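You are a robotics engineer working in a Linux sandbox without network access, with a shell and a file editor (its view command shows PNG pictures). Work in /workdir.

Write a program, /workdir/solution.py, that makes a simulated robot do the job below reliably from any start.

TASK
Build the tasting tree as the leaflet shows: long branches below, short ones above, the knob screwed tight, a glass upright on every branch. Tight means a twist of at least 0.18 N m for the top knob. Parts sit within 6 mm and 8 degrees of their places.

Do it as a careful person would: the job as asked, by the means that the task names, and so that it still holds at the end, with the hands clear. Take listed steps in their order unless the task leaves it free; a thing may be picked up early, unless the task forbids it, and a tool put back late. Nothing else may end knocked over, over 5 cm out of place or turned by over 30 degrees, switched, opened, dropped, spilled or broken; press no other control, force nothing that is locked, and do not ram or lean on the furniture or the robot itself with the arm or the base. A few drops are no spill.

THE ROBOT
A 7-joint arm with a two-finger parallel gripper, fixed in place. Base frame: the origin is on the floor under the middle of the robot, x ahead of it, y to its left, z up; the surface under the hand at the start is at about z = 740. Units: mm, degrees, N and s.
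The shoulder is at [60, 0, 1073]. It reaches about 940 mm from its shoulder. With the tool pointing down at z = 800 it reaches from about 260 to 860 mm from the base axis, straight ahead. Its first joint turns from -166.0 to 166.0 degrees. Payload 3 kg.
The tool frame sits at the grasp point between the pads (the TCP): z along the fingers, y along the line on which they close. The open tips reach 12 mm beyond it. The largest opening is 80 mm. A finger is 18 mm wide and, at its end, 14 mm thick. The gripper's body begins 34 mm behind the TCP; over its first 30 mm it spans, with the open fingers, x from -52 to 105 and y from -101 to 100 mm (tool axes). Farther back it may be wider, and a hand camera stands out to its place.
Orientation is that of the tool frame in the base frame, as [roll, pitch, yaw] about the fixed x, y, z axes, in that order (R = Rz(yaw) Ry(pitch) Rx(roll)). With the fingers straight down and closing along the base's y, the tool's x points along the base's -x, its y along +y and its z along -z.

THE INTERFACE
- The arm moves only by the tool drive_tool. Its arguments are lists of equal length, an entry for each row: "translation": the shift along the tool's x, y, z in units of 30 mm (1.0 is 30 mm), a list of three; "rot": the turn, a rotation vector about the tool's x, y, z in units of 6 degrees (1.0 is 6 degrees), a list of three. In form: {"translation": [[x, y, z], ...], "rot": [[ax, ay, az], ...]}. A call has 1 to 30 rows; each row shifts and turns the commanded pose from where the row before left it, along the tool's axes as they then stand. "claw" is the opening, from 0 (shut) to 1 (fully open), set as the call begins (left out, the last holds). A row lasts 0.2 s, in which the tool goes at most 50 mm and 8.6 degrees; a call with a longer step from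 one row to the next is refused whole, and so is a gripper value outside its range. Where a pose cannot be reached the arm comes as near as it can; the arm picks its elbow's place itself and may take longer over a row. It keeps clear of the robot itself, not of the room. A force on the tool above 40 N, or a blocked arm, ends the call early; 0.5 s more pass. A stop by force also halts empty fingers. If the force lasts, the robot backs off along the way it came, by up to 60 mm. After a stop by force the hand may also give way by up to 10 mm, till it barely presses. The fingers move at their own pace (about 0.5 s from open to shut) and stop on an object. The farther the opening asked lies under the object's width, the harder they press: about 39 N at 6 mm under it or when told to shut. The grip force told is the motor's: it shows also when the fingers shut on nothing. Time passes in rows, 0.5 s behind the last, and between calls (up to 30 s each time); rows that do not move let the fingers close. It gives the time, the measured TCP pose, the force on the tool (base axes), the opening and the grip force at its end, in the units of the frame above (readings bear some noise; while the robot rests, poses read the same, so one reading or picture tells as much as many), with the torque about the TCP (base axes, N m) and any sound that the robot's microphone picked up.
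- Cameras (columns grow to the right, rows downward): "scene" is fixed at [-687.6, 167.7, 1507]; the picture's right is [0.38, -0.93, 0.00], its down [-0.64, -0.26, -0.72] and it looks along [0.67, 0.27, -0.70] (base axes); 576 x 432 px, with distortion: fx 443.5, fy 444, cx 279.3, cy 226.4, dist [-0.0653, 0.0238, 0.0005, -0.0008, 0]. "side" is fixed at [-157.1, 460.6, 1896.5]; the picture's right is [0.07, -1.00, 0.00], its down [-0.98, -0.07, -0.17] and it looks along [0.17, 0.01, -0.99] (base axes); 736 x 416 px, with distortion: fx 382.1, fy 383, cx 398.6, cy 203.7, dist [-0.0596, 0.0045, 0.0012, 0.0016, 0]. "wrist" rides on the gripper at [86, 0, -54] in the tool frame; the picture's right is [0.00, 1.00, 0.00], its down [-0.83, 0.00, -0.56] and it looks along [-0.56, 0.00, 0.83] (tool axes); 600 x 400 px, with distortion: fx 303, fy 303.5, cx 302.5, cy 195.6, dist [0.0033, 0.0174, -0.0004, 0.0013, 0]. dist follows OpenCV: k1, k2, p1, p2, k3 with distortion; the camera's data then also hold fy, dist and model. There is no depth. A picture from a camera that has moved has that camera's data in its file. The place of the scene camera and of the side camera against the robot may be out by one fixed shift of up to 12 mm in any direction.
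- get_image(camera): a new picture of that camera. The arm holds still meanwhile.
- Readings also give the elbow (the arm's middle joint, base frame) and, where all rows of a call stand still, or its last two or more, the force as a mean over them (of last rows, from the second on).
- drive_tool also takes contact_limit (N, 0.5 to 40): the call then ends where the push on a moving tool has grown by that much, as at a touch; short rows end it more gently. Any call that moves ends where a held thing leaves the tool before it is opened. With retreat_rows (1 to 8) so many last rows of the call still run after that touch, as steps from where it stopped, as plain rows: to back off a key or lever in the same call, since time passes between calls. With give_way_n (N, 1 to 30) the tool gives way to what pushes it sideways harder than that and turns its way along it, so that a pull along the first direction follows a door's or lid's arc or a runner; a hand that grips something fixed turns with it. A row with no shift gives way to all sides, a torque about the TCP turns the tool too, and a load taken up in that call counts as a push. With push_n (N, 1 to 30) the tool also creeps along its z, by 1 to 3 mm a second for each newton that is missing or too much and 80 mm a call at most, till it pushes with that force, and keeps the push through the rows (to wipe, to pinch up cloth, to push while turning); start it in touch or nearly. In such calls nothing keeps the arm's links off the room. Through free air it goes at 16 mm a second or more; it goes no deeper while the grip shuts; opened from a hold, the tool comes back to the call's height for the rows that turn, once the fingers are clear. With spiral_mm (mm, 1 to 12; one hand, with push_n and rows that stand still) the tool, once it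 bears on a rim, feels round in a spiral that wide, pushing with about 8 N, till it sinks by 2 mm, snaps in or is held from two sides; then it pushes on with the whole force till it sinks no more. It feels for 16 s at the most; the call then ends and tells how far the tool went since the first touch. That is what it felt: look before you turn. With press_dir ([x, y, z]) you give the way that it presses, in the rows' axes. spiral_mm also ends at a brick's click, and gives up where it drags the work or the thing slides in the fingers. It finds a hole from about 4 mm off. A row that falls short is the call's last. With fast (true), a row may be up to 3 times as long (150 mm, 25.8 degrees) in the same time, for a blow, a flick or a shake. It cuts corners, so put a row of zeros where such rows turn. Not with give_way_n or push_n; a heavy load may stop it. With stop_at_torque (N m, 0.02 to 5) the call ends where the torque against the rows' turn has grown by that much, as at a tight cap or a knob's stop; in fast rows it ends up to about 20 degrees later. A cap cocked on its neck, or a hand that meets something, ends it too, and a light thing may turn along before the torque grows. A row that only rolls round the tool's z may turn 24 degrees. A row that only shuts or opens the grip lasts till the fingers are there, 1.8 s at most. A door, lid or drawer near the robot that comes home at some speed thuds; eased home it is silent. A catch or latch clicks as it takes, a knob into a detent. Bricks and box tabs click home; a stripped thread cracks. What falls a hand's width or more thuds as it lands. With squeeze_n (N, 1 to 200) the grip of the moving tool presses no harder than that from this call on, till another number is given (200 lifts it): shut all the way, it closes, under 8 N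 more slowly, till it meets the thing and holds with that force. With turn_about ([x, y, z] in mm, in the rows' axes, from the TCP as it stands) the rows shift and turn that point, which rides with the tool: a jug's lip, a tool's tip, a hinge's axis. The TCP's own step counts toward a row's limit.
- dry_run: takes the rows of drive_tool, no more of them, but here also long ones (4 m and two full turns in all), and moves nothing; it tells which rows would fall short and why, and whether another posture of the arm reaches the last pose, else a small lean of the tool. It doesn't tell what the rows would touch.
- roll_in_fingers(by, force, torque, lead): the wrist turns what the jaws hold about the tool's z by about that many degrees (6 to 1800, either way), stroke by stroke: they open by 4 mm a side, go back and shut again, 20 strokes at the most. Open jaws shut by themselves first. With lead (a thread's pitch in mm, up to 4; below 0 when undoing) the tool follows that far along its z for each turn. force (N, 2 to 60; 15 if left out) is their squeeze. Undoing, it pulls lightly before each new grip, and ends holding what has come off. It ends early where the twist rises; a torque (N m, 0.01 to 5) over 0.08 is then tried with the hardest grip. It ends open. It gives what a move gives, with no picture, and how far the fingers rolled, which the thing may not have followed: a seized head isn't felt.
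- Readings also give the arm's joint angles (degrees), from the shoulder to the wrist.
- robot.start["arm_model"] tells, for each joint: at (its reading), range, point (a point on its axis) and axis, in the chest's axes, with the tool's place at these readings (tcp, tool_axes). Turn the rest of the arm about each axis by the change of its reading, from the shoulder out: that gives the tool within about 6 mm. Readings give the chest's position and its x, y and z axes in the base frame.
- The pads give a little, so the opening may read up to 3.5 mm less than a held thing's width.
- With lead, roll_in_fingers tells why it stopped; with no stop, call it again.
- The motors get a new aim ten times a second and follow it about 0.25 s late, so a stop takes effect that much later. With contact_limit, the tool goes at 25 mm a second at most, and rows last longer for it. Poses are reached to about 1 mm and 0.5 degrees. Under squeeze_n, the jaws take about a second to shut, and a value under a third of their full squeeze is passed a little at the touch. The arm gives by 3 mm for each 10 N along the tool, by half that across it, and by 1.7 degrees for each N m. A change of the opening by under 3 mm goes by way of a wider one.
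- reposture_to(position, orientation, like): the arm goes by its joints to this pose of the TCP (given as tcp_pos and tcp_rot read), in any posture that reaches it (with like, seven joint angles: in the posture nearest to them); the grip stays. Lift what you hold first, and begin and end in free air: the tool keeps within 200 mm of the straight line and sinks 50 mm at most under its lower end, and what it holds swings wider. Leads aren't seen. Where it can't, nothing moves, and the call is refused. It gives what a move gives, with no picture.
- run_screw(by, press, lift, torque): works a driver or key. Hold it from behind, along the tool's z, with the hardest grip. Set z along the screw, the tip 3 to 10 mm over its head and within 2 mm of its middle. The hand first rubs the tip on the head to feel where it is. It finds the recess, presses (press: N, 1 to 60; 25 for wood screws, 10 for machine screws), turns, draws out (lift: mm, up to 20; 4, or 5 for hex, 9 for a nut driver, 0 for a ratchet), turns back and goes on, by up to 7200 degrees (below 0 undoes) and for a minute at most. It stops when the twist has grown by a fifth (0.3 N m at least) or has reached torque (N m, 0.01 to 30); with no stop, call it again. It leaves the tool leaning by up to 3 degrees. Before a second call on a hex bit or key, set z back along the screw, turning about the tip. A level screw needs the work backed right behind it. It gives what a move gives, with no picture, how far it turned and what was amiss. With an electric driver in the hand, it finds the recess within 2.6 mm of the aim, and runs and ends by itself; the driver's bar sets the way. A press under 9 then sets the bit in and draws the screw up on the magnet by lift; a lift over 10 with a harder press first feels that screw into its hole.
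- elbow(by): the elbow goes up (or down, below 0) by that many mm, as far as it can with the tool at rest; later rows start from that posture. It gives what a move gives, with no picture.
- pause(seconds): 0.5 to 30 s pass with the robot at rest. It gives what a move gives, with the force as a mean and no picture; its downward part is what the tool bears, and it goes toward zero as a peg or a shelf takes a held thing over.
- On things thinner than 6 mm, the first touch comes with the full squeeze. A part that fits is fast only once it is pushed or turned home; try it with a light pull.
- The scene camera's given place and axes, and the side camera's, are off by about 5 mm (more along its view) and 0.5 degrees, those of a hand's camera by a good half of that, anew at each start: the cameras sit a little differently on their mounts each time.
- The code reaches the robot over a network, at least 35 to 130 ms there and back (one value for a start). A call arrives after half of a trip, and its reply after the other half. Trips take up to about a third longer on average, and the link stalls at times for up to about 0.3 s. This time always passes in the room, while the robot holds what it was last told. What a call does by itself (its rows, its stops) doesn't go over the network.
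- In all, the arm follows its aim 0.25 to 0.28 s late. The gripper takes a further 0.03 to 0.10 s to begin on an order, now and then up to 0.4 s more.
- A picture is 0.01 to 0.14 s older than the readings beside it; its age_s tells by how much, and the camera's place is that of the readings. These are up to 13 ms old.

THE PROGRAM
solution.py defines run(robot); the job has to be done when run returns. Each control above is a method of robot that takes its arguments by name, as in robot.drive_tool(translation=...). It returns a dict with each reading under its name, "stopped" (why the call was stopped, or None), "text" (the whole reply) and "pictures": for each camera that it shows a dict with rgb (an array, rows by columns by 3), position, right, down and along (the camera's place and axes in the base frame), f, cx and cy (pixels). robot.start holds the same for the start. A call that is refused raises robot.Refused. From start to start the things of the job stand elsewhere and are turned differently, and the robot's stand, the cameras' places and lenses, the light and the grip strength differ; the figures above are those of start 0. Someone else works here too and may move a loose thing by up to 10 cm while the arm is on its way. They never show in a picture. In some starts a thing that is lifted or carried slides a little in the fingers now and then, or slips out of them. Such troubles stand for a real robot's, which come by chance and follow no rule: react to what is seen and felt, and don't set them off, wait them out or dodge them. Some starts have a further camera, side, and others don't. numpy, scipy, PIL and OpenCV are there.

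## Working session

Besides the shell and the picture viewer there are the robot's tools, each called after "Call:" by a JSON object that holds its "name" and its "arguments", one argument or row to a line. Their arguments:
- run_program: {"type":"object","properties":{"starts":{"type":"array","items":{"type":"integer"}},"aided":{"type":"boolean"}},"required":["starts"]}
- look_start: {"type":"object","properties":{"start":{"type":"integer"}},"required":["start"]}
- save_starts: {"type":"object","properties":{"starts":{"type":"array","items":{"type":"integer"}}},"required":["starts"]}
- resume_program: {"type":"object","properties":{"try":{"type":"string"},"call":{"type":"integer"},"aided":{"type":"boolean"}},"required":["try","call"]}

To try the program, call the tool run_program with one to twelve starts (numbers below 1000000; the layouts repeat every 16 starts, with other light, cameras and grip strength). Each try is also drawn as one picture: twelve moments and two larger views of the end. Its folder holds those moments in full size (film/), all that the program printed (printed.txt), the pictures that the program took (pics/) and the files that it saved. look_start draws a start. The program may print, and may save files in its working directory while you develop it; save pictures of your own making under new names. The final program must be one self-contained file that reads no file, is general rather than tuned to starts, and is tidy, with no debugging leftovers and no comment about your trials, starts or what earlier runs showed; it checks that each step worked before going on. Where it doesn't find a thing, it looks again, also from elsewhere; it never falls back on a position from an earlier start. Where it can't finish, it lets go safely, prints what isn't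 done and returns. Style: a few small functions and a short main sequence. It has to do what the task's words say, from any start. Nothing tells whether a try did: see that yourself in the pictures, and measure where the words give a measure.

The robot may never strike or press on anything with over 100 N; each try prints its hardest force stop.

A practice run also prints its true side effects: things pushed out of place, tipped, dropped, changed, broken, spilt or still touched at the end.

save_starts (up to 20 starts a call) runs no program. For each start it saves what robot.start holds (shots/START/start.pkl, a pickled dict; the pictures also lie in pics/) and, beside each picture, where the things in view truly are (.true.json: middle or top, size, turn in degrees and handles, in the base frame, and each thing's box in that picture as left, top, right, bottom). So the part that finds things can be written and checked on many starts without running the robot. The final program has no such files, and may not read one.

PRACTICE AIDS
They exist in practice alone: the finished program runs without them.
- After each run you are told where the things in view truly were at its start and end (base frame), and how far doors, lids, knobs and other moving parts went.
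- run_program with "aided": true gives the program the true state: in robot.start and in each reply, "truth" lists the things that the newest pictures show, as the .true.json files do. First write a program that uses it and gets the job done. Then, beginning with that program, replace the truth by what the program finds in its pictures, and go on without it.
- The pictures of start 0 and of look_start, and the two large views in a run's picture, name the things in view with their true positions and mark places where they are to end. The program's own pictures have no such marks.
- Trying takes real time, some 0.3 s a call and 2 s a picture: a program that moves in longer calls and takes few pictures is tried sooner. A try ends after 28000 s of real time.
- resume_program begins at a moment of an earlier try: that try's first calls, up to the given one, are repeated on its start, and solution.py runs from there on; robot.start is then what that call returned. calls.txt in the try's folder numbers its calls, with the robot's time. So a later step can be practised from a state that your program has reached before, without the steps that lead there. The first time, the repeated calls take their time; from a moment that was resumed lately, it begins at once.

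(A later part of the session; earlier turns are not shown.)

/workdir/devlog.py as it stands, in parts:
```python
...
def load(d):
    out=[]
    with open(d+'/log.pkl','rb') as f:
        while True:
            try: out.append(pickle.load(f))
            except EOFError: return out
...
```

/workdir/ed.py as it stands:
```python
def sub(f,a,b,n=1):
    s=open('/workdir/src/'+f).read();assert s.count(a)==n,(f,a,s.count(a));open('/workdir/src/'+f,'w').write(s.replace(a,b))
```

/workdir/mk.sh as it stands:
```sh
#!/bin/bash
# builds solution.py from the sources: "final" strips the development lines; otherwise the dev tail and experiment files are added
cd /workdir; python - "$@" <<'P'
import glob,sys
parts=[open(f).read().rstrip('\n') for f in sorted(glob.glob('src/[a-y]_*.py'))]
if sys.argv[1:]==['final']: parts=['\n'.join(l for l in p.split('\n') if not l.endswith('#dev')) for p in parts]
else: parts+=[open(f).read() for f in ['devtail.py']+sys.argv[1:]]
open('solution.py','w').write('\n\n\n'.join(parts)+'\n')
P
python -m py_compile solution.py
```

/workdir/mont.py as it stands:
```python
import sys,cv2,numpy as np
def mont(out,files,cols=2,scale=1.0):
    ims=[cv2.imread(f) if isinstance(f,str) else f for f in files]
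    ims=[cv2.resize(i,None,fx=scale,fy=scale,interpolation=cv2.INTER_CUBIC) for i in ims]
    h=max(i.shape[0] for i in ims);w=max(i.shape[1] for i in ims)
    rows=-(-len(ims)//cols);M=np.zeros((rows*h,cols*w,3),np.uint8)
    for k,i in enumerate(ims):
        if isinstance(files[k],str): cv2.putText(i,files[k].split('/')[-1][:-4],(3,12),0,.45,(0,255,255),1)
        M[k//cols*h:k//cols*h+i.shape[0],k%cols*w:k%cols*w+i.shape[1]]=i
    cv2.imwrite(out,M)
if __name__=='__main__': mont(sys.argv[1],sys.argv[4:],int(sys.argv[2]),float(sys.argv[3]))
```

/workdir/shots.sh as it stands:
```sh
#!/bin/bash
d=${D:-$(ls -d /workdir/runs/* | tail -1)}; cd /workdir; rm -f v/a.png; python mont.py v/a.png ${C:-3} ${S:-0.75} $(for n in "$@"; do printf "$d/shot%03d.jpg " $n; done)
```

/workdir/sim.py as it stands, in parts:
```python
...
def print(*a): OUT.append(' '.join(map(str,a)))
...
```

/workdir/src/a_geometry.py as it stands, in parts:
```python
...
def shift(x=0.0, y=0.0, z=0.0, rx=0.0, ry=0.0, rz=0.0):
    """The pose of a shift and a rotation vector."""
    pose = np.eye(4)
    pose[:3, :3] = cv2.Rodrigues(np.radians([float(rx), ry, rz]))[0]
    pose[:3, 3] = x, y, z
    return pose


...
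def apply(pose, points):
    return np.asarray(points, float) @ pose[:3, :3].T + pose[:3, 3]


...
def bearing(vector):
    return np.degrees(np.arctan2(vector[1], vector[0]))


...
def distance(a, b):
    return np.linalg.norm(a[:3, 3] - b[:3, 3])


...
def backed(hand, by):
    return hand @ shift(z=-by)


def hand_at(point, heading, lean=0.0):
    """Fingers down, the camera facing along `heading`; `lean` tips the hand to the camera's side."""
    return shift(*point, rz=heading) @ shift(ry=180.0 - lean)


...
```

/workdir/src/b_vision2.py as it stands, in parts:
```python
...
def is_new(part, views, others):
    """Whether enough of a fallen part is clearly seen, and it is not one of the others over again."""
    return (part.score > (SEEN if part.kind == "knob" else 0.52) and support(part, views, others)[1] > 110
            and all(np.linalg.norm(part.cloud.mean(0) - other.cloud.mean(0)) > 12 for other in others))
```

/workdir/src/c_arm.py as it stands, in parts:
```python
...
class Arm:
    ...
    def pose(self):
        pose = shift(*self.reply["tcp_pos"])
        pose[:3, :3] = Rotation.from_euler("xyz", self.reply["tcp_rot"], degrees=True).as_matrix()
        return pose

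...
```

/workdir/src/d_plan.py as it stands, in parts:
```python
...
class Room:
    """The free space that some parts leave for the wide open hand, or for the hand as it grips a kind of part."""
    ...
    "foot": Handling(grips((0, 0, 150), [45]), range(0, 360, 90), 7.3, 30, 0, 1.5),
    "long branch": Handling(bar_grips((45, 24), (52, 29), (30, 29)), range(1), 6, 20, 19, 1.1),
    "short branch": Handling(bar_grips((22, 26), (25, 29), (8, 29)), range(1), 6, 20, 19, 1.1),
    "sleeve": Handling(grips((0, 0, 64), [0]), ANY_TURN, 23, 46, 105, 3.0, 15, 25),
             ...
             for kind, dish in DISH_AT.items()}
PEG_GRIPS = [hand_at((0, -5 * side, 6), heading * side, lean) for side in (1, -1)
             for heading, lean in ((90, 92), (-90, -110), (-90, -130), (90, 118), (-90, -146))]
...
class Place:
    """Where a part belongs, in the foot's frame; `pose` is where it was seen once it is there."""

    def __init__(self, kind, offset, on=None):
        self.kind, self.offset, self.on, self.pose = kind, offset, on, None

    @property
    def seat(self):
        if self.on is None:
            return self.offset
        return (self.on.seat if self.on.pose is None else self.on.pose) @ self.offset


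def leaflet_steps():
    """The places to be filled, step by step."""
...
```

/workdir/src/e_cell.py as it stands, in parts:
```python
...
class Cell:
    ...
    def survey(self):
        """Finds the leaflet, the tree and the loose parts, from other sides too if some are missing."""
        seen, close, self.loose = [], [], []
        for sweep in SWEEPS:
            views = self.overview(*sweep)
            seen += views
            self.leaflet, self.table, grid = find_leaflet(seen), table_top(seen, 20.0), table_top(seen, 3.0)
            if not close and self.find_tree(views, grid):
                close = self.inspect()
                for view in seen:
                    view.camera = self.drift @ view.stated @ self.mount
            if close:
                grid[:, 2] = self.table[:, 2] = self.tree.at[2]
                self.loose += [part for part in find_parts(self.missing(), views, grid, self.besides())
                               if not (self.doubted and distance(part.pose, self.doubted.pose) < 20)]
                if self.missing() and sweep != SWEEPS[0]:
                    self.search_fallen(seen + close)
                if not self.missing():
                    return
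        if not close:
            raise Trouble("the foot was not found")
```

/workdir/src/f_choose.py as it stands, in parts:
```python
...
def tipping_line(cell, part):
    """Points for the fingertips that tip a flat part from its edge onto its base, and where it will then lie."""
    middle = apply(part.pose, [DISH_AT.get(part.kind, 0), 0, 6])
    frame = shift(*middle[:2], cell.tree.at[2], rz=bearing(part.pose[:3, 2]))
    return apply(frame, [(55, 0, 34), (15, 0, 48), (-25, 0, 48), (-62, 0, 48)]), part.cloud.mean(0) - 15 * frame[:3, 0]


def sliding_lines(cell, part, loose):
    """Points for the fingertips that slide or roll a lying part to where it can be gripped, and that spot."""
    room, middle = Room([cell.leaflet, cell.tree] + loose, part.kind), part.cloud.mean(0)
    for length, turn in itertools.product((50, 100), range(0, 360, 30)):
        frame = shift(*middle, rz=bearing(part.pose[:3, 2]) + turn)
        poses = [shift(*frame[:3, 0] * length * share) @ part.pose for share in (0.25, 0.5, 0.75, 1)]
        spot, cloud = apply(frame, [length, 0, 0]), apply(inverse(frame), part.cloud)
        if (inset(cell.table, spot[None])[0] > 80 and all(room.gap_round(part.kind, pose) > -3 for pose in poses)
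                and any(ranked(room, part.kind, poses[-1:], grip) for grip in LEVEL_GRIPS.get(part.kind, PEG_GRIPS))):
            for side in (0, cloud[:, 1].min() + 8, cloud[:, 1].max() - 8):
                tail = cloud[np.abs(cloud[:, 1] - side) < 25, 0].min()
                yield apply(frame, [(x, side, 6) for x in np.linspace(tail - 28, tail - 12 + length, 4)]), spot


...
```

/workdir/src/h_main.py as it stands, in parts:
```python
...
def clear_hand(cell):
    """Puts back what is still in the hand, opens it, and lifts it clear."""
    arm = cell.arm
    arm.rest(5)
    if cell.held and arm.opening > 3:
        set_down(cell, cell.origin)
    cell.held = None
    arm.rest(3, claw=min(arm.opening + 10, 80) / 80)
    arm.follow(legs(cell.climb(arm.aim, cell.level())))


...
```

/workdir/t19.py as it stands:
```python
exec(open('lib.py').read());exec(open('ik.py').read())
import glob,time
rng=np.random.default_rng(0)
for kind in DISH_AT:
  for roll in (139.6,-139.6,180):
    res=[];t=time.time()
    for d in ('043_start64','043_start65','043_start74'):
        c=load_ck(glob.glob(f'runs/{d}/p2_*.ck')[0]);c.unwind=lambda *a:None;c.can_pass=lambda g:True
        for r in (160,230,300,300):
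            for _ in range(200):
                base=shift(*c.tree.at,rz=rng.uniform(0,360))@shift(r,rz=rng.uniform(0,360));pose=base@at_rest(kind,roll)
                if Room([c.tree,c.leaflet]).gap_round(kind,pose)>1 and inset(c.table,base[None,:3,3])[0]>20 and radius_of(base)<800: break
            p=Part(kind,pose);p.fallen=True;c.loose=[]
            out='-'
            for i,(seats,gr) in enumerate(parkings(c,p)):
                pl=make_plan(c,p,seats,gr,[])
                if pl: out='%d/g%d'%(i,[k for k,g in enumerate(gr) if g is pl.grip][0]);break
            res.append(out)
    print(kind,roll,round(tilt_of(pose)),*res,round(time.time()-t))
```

```bash
cd /workdir; python - <<'P'
from ed import sub
sub('d_plan.py','''hand_at((0, -5 * side, 6), heading * side, lean) for''','''backed(hand_at((0, 0, 6), heading * side, lean), 6) for''')
sub('a_geometry.py','''    @property
    def cloud(self):
        return apply(self.pose, self.shape.cloud)
''','''    @property
    def cloud(self):
        return apply(self.pose, self.shape.cloud)

    @property
    def middle(self):
        return self.cloud.mean(0)
''')
sub('e_cell.py','''distance(part.pose, self.doubted.pose) < 20)]''','''np.linalg.norm(part.middle - self.doubted.middle) < 20)]''')
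sub('b_vision2.py','''part.cloud.mean(0) - other.cloud.mean(0)''','''part.middle - other.middle''')
sub('f_choose.py','''part.cloud.mean(0) - 15''','''part.middle - 15''')
sub('f_choose.py','''    room, middle = Room([cell.leaflet, cell.tree] + loose, part.kind), part.cloud.mean(0)''','''    room = Room([cell.leaflet, cell.tree] + loose, part.kind)''')
sub('f_choose.py','''        frame = shift(*middle, rz=bearing(part.pose[:3, 2]) + turn)''','''        frame = shift(*part.middle, rz=bearing(part.pose[:3, 2]) + turn)''')
P
python t19.py; ./flt.sh 043_start68 200 | grep -v "hyp\|way left" | tail -12;  grep -n -B22 -A3 "would not go in" runs/043_start68/printed.txt | cut -c1-220 | grep -v hyp; grep -n -B8 -A3 "not between" runs/043_start78/printed.txt | cut -c1-170 | grep -v hyp
```

```text
long branch 139.6 140 0/g6 - 0/g6 0/g6 - 1/g9 0/g6 - - 0/g6 0/g6 0/g6 2
long branch -139.6 140 0/g1 0/g1 - 0/g1 - 0/g0 - - - 0/g1 0/g1 0/g1 2
long branch 180 162 1/g3 1/g3 1/g9 - - 1/g4 1/g4 1/g3 1/g8 1/g3 1/g9 1/g4 3
short branch 139.6 140 - 0/g6 - 0/g6 0/g6 1/g7 1/g8 0/g6 1/g8 1/g7 0/g6 0/g6 3
short branch -139.6 140 0/g1 1/g2 0/g1 0/g1 1/g3 1/g3 0/g1 0/g0 - 0/g1 0/g1 1/g4 3
short branch 180 160 - 1/g4 1/g4 1/g9 1/g4 1/g9 1/g9 1/g4 1/g9 - 1/g4 1/g9 2
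  calibrate foot #0 [ 0.72 -0.55  0.41  0.    0.    0.77] 0.71/1602
['l', 's', 's', 's', 'l', 'l', 's', 'l', 'k', 's', 'h', 'g', 'g', 'g', 'g', 'g', 'g', 'g', 'g']
spiral t 121.6 F [ 0.03 -0.04  1.64] w 7.9 g 36.5 [ 0.64  0.62  0.95  0.3  -0.05  0.62] row 5: it sank and bears again, or is h {'the tool went since the first touch': [1.4, 0.8, -18.4]}
spiral t 168.2 F [-0.04 -0.54  1.47] w 7.9 g 37.2 [ 0.89 -0.5   0.57 -0.36  0.4   0.6 ] row 5: it sank and bears again, or is h {'the tool went since the first touch': [0.5, -0.7, -17.3]}
spiral t 299.7 F [0.44 0.61 1.4 ] w 58.6 g 36.4 [-1.2   0.78 -0.11  0.24  0.15  0.45] row 5: it sank and bears again, or is h {'the tool went since the first touch': [-0.3, 0.2, 0.0]}
p7_163@163 chest position: [-0.1, 0.0, 1072.9]
chest axes: [[1.0, 0.0, 0.0], [0.0, 1.0, 0.0], [0.0, 0.0, 1.0]]
stopped in row 6: the torque grew by the amount asked; the commanded pose is now the measured one
spiral t 625.5 F [-0.52 -0.2   1.75] w 7.3 g 37.0 [-0.16 -0.3   1.04 -0.   -0.05  0.95] row 5: it sank and bears again, or is h {'the tool went since the first touch': [-1.4, -0.2, -18.2]}
Setback: the glass would not go in.
['g']
The tree is built, with the knob tight and a glass on every branch.
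293-  inhand glass #109 [ 2.48 -0.29 -0.01  0.12 -1.33  0.12] 0.53/61
294-  refit foot #110 [ 0.56  0.25  0.    0.    0.   -0.16] 0.48/583
298-  inhand glass #111 [-2.3   0.23  0.56 -0.12  0.72 -0.14] 0.60/61
299-  tree under the hand 0.47/737
300-pushed t 976.6 F [-0.7 -0.1 -1.2] w 49.6 g 17.7 [ 0.03  1.64 13.11 -0.11  0.07 -0.03]  {'out of reach, approached as far as the arm can': "row 1 (row 1: the arm would meet the robot's body; short by 0.0 mm and 0.0 de
301-pushed t 977.4 F [ 0.2 -1.4 -2.2] w 49.6 g 17.7 [ 0.03  1.54 13.11 -0.11  0.07 -0.03]  {'out of reach, approached as far as the arm can': "row 1 (row 1: the arm would meet the robot's body; short by 1.0 mm and 0.0 de
305-  inhand glass #112 [ 2.75 -0.53 -0.15  0.   -1.29 -0.02] 0.53/61
306-  refit foot #113 [ 0.37  0.61  0.    0.    0.   -0.18] 0.48/583
308-  inhand glass #114 [-2.07  0.44  0.01 -0.03  1.39 -0.02] 0.62/61
309-  tree under the hand 0.48/777
310-pushed t 992.6 F [-0.3 -0.1  0.3] w 49.6 g 18.1 [ 0.04 -0.91 13.42 -0.01  0.27 -0.15]  {'out of reach, approached as far as the arm can': "row 1 (row 1: the arm would meet the robot's body; short by 1.0 mm and 0.0 de
311-pushed t 993.4 F [-0.1  0.2 -0.8] w 49.6 g 17.4 [ 0.04 -0.91 13.42 -0.01  0.27 -0.15]  {'out of reach, approached as far as the arm can': "row 1 (row 1: the arm would meet the robot's body; short by 1.0 mm and 0.0 de
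312:Setback: the glass would not go in.
313-set down t 1010.0 F [1.  0.  0.2] w 49.3 g 17.6 [ 0.9  -0.09 -0.71  0.12  0.1  -0.06] row 9: the force on the tool changed by 
314-  unwind [-20. -16.  69. 122.  17.  65. -58.] 1021.1 [ 53.  -5.   2. 122.   0.  63. -45.] 1024.0
315-  refit foot #115 [ 1.06  0.42  0.    0.    0.   -0.1 ] 0.63/6652
41-  inhand long branch #17 [ 0.6  -0.81 -0.57  0.11 -0.41  0.62] 0.71/186
42-  way left 1.4
43-  refit long branch #18 [-0.37  0.07  0.06 -0.03  1.31 -0.1 ] 0.71/226
44-CK p2_74 call 74 t 158.5 real 181
45-  refit long branch #19 [-2.31 -0.5   0.    0.    0.    2.58] 0.82/258
46-  kinds long branch dict_values([np.float64(134.5602214446364), np.float64(114.30108554894794)])
47-shut t 170.4 F [-0.07  0.01  0.02] w 7.6 g 39.6 [ 0.8   0.58 -0.32  0.04 -0.1   0.25]  
48:Setback: the long branch is not between the fingers.
49-  unwind [ 56.  -7.  43. 122.   6.  64. -49.] 178.8 [ 96.  -5.   4. 122.   1.  64. -45.] 180.7
50-  refit foot #20 [-0.39 -0.53  0.    0.    0.   -0.11] 0.75/2989
51-  refit foot #21 [0.33 0.46 0.   0.   0.   0.07] 0.73/3185
--
178-  refit short branch #67 [ 2.08 -0.72 -0.18  0.03 -1.1   3.9 ] 0.04/768
179-  refit short branch #68 [-3.5  -1.87 -0.18  0.01 -0.27  4.27] 0.01/723
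180-  refit short branch #69 [3.37 1.71 0.04 0.02 0.39 4.81] 0.03/761
181-['s', 's', 's', 'g', 'g', 'g', 'g', 'g', 'g', 'g', 'g']
182-Moving a short branch to a free spot.
183-  refit short branch #70 [ 0.52 -0.43  0.    0.    0.   -0.38] 0.72/216
184-  kinds short branch dict_values([np.float64(78.03947442340993), np.float64(90.43713275192557)])
185-shut t 790.7 F [-0.04  0.    0.47] w 2.9 g 39.7 [-0.6   0.31 -0.12 -0.1  -0.2  -0.27]  
186:Setback: the short branch is not between the fingers.
187-  refit foot #71 [-0.06 -0.3   0.    0.    0.   -0.07] 0.71/4787
188-  refit foot #72 [0.03 0.22 0.   0.   0.   0.05] 0.74/5139
189-  refit short branch #73 [ 1.37 -1.21 -0.4  -0.01 -0.25  4.21] 0.04/771
190-  refit short branch #74 [-1.23  1.96 -0.61 -0.02  0.71  4.43] 0.01/747
191-  refit short branch #75 [ 2.85 -0.14 -0.06 -0.    0.14 -3.45] 0.01/773
192-['s', 's', 's', 'g', 'g', 'g', 'g', 'g', 'g', 'g', 'g']
193-Moving a short branch to a free spot.
194-  refit short branch #76 [ 0.21 -0.03  0.    0.    0.   -1.22] 0.74/185
195-  kinds short branch dict_values([np.float64(82.79454920152543), np.float64(81.32044058912037)])
196-shut t 843.8 F [ 0.03 -0.49  0.67] w 2.4 g 40.1 [-0.04 -1.28  1.38  0.32 -0.   -0.06]  
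197:Setback: the short branch is not between the fingers.
198-  refit foot #77 [-0.01 -0.4   0.    0.    0.   -0.03] 0.72/4751
199-  refit foot #78 [0.12 0.44 0.   0.   0.   0.1 ] 0.73/5144
200-  refit short branch #79 [ 1.18 -1.29  0.16  0.02 -0.55  4.14] 0.03/769
```

```bash
cd /workdir; cat > t21.py <<'P'
exec(open('lib.py').read())
import sys
L=devlog.load('runs/'+sys.argv[1]);ts=list(map(float,sys.argv[2:]))
for a,b in zip(ts[::2],ts[1::2]):
  for i,(n,k,r) in enumerate(L):
    if isinstance(r,dict) and a<=r.get('clock',-1)<=b:
        print(i,n,len(k.get('rot',[])),{x:y for x,y in k.items() if x not in('rot','translation')},r['clock'],r['tcp_pos'],'F',r['wrist_force'],'w',r['gripper_width'],r['gripper_force'],np.round(r['joint angles']),(r['stopped'] or '')[:70],r.get('heard',''))
  print()
P
python t21.py 043_start78 786 796 840 850; D=runs/043_start78 ./shots.sh 70 76 80
```

```text
315 drive_tool 15 {'contact_limit': 4} 789.1 [35.5, 404.6, 759.6] F [0.8, -1.4, -0.2] w 20.3 0.0 [ 99.  22.  -3. 144. -32.  29. -26.]  
316 drive_tool 4 {'claw': 0.0, 'squeeze_n': 200} 790.7 [35.6, 404.7, 759.8] F [0.6, -0.3, 0.3] w 2.9 39.7 [ 99.  22.  -3. 143. -32.  29. -26.]  
317 drive_tool 4 {'contact_limit': 8} 792.1 [35.4, 404.3, 779.6] F [-0.3, -0.2, -0.8] w 1.4 39.8 [ 98.  19.  -2. 145. -31.  32. -28.]  
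318 drive_tool 5 {} 793.6 [35.4, 404.2, 779.4] F [-0.3, -0.1, -0.4] w 1.4 39.8 [ 98.  19.  -2. 145. -31.  32. -28.]  
319 drive_tool 3 {'claw': 0.14250000000000002} 795.0 [35.3, 404.3, 779.4] F [-0.9, 0.1, 0.4] w 11.1 0.1 [ 98.  19.  -2. 144. -31.  32. -28.]  

343 drive_tool 14 {'contact_limit': 4} 842.2 [35.3, 404.8, 761.1] F [-0.1, 0.1, -0.2] w 20.3 0.0 [ 86.  22.   8. 144. -52.  29. -27.]  
344 drive_tool 4 {'claw': 0.0, 'squeeze_n': 200} 843.8 [35.3, 404.7, 761.3] F [-1.2, -0.8, 1.1] w 2.4 40.1 [ 86.  22.   8. 144. -52.  29. -26.]  
345 drive_tool 4 {'contact_limit': 8} 845.2 [34.9, 405.7, 781.8] F [-0.6, 0.5, 0.8] w 1.1 40.3 [ 85.  18.  10. 146. -49.  30. -30.]  
346 drive_tool 5 {} 846.7 [35.0, 405.6, 781.8] F [0.2, -0.7, -0.5] w 1.1 39.9 [ 85.  18.  10. 146. -49.  30. -30.]  
347 drive_tool 3 {'claw': 0.13874999999999998} 847.9 [35.0, 405.7, 781.8] F [-1.3, 0.2, -0.6] w 11.2 0.0 [ 85.  18.  10. 146. -49.  30. -30.]  
```

View /workdir/v/a.png

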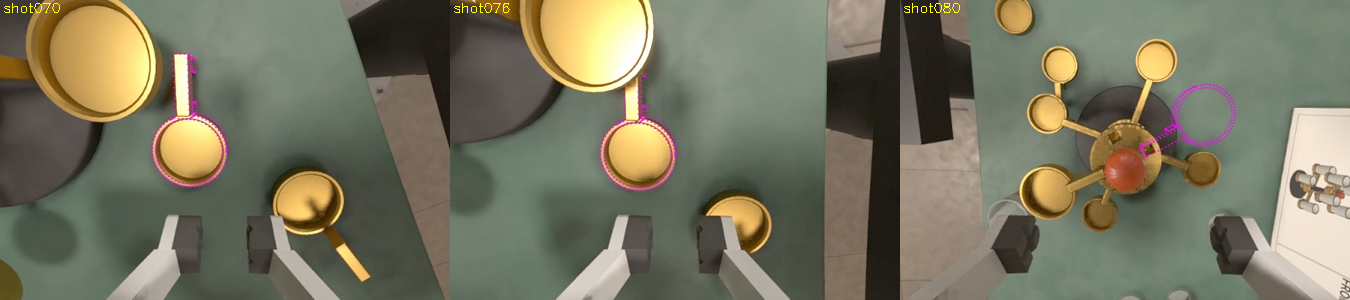

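```bash
cd /workdir; python - <<'P'
from ed import sub
sub('d_plan.py','''(30, 29)), range(1), 6, 20''','''(30, 29)), range(1), 5.1, 20''')
sub('d_plan.py','''(8, 29)), range(1), 6, 20''','''(8, 29)), range(1), 5.1, 20''')
sub('h_main.py','''arm.opening > 3:''','''arm.opening > 0.6:''')
P
./mk.sh final; awk 'length>120' solution.py; grep -n "dev\|print(" solution.py; python -m pyflakes solution.py 2>&1 | head; wc -l solution.py; cp solution.py final_045.py
```

```text
861:            print("The arm keeps its posture: %s." % reason)
1573:    print("Moving a %s to a free spot." % part.kind)
1596:    print("Pushing a lying %s." % part.kind)
1613:    print("Moving the foot to where the tree has room.")
1881:        print("The hand could not be cleared: %s." % trouble)
1884:    print("Not done: %s." % ("; ".join(notes + ["the knob is not tight"] * (not cell.tight)) or "the last inspection"))
1892:            print("The tree is built, with the knob tight and a glass on every branch.")
1895:            print("Setback: %s." % trouble)
python3.13: No module named pyflakes
1897 solution.py
```

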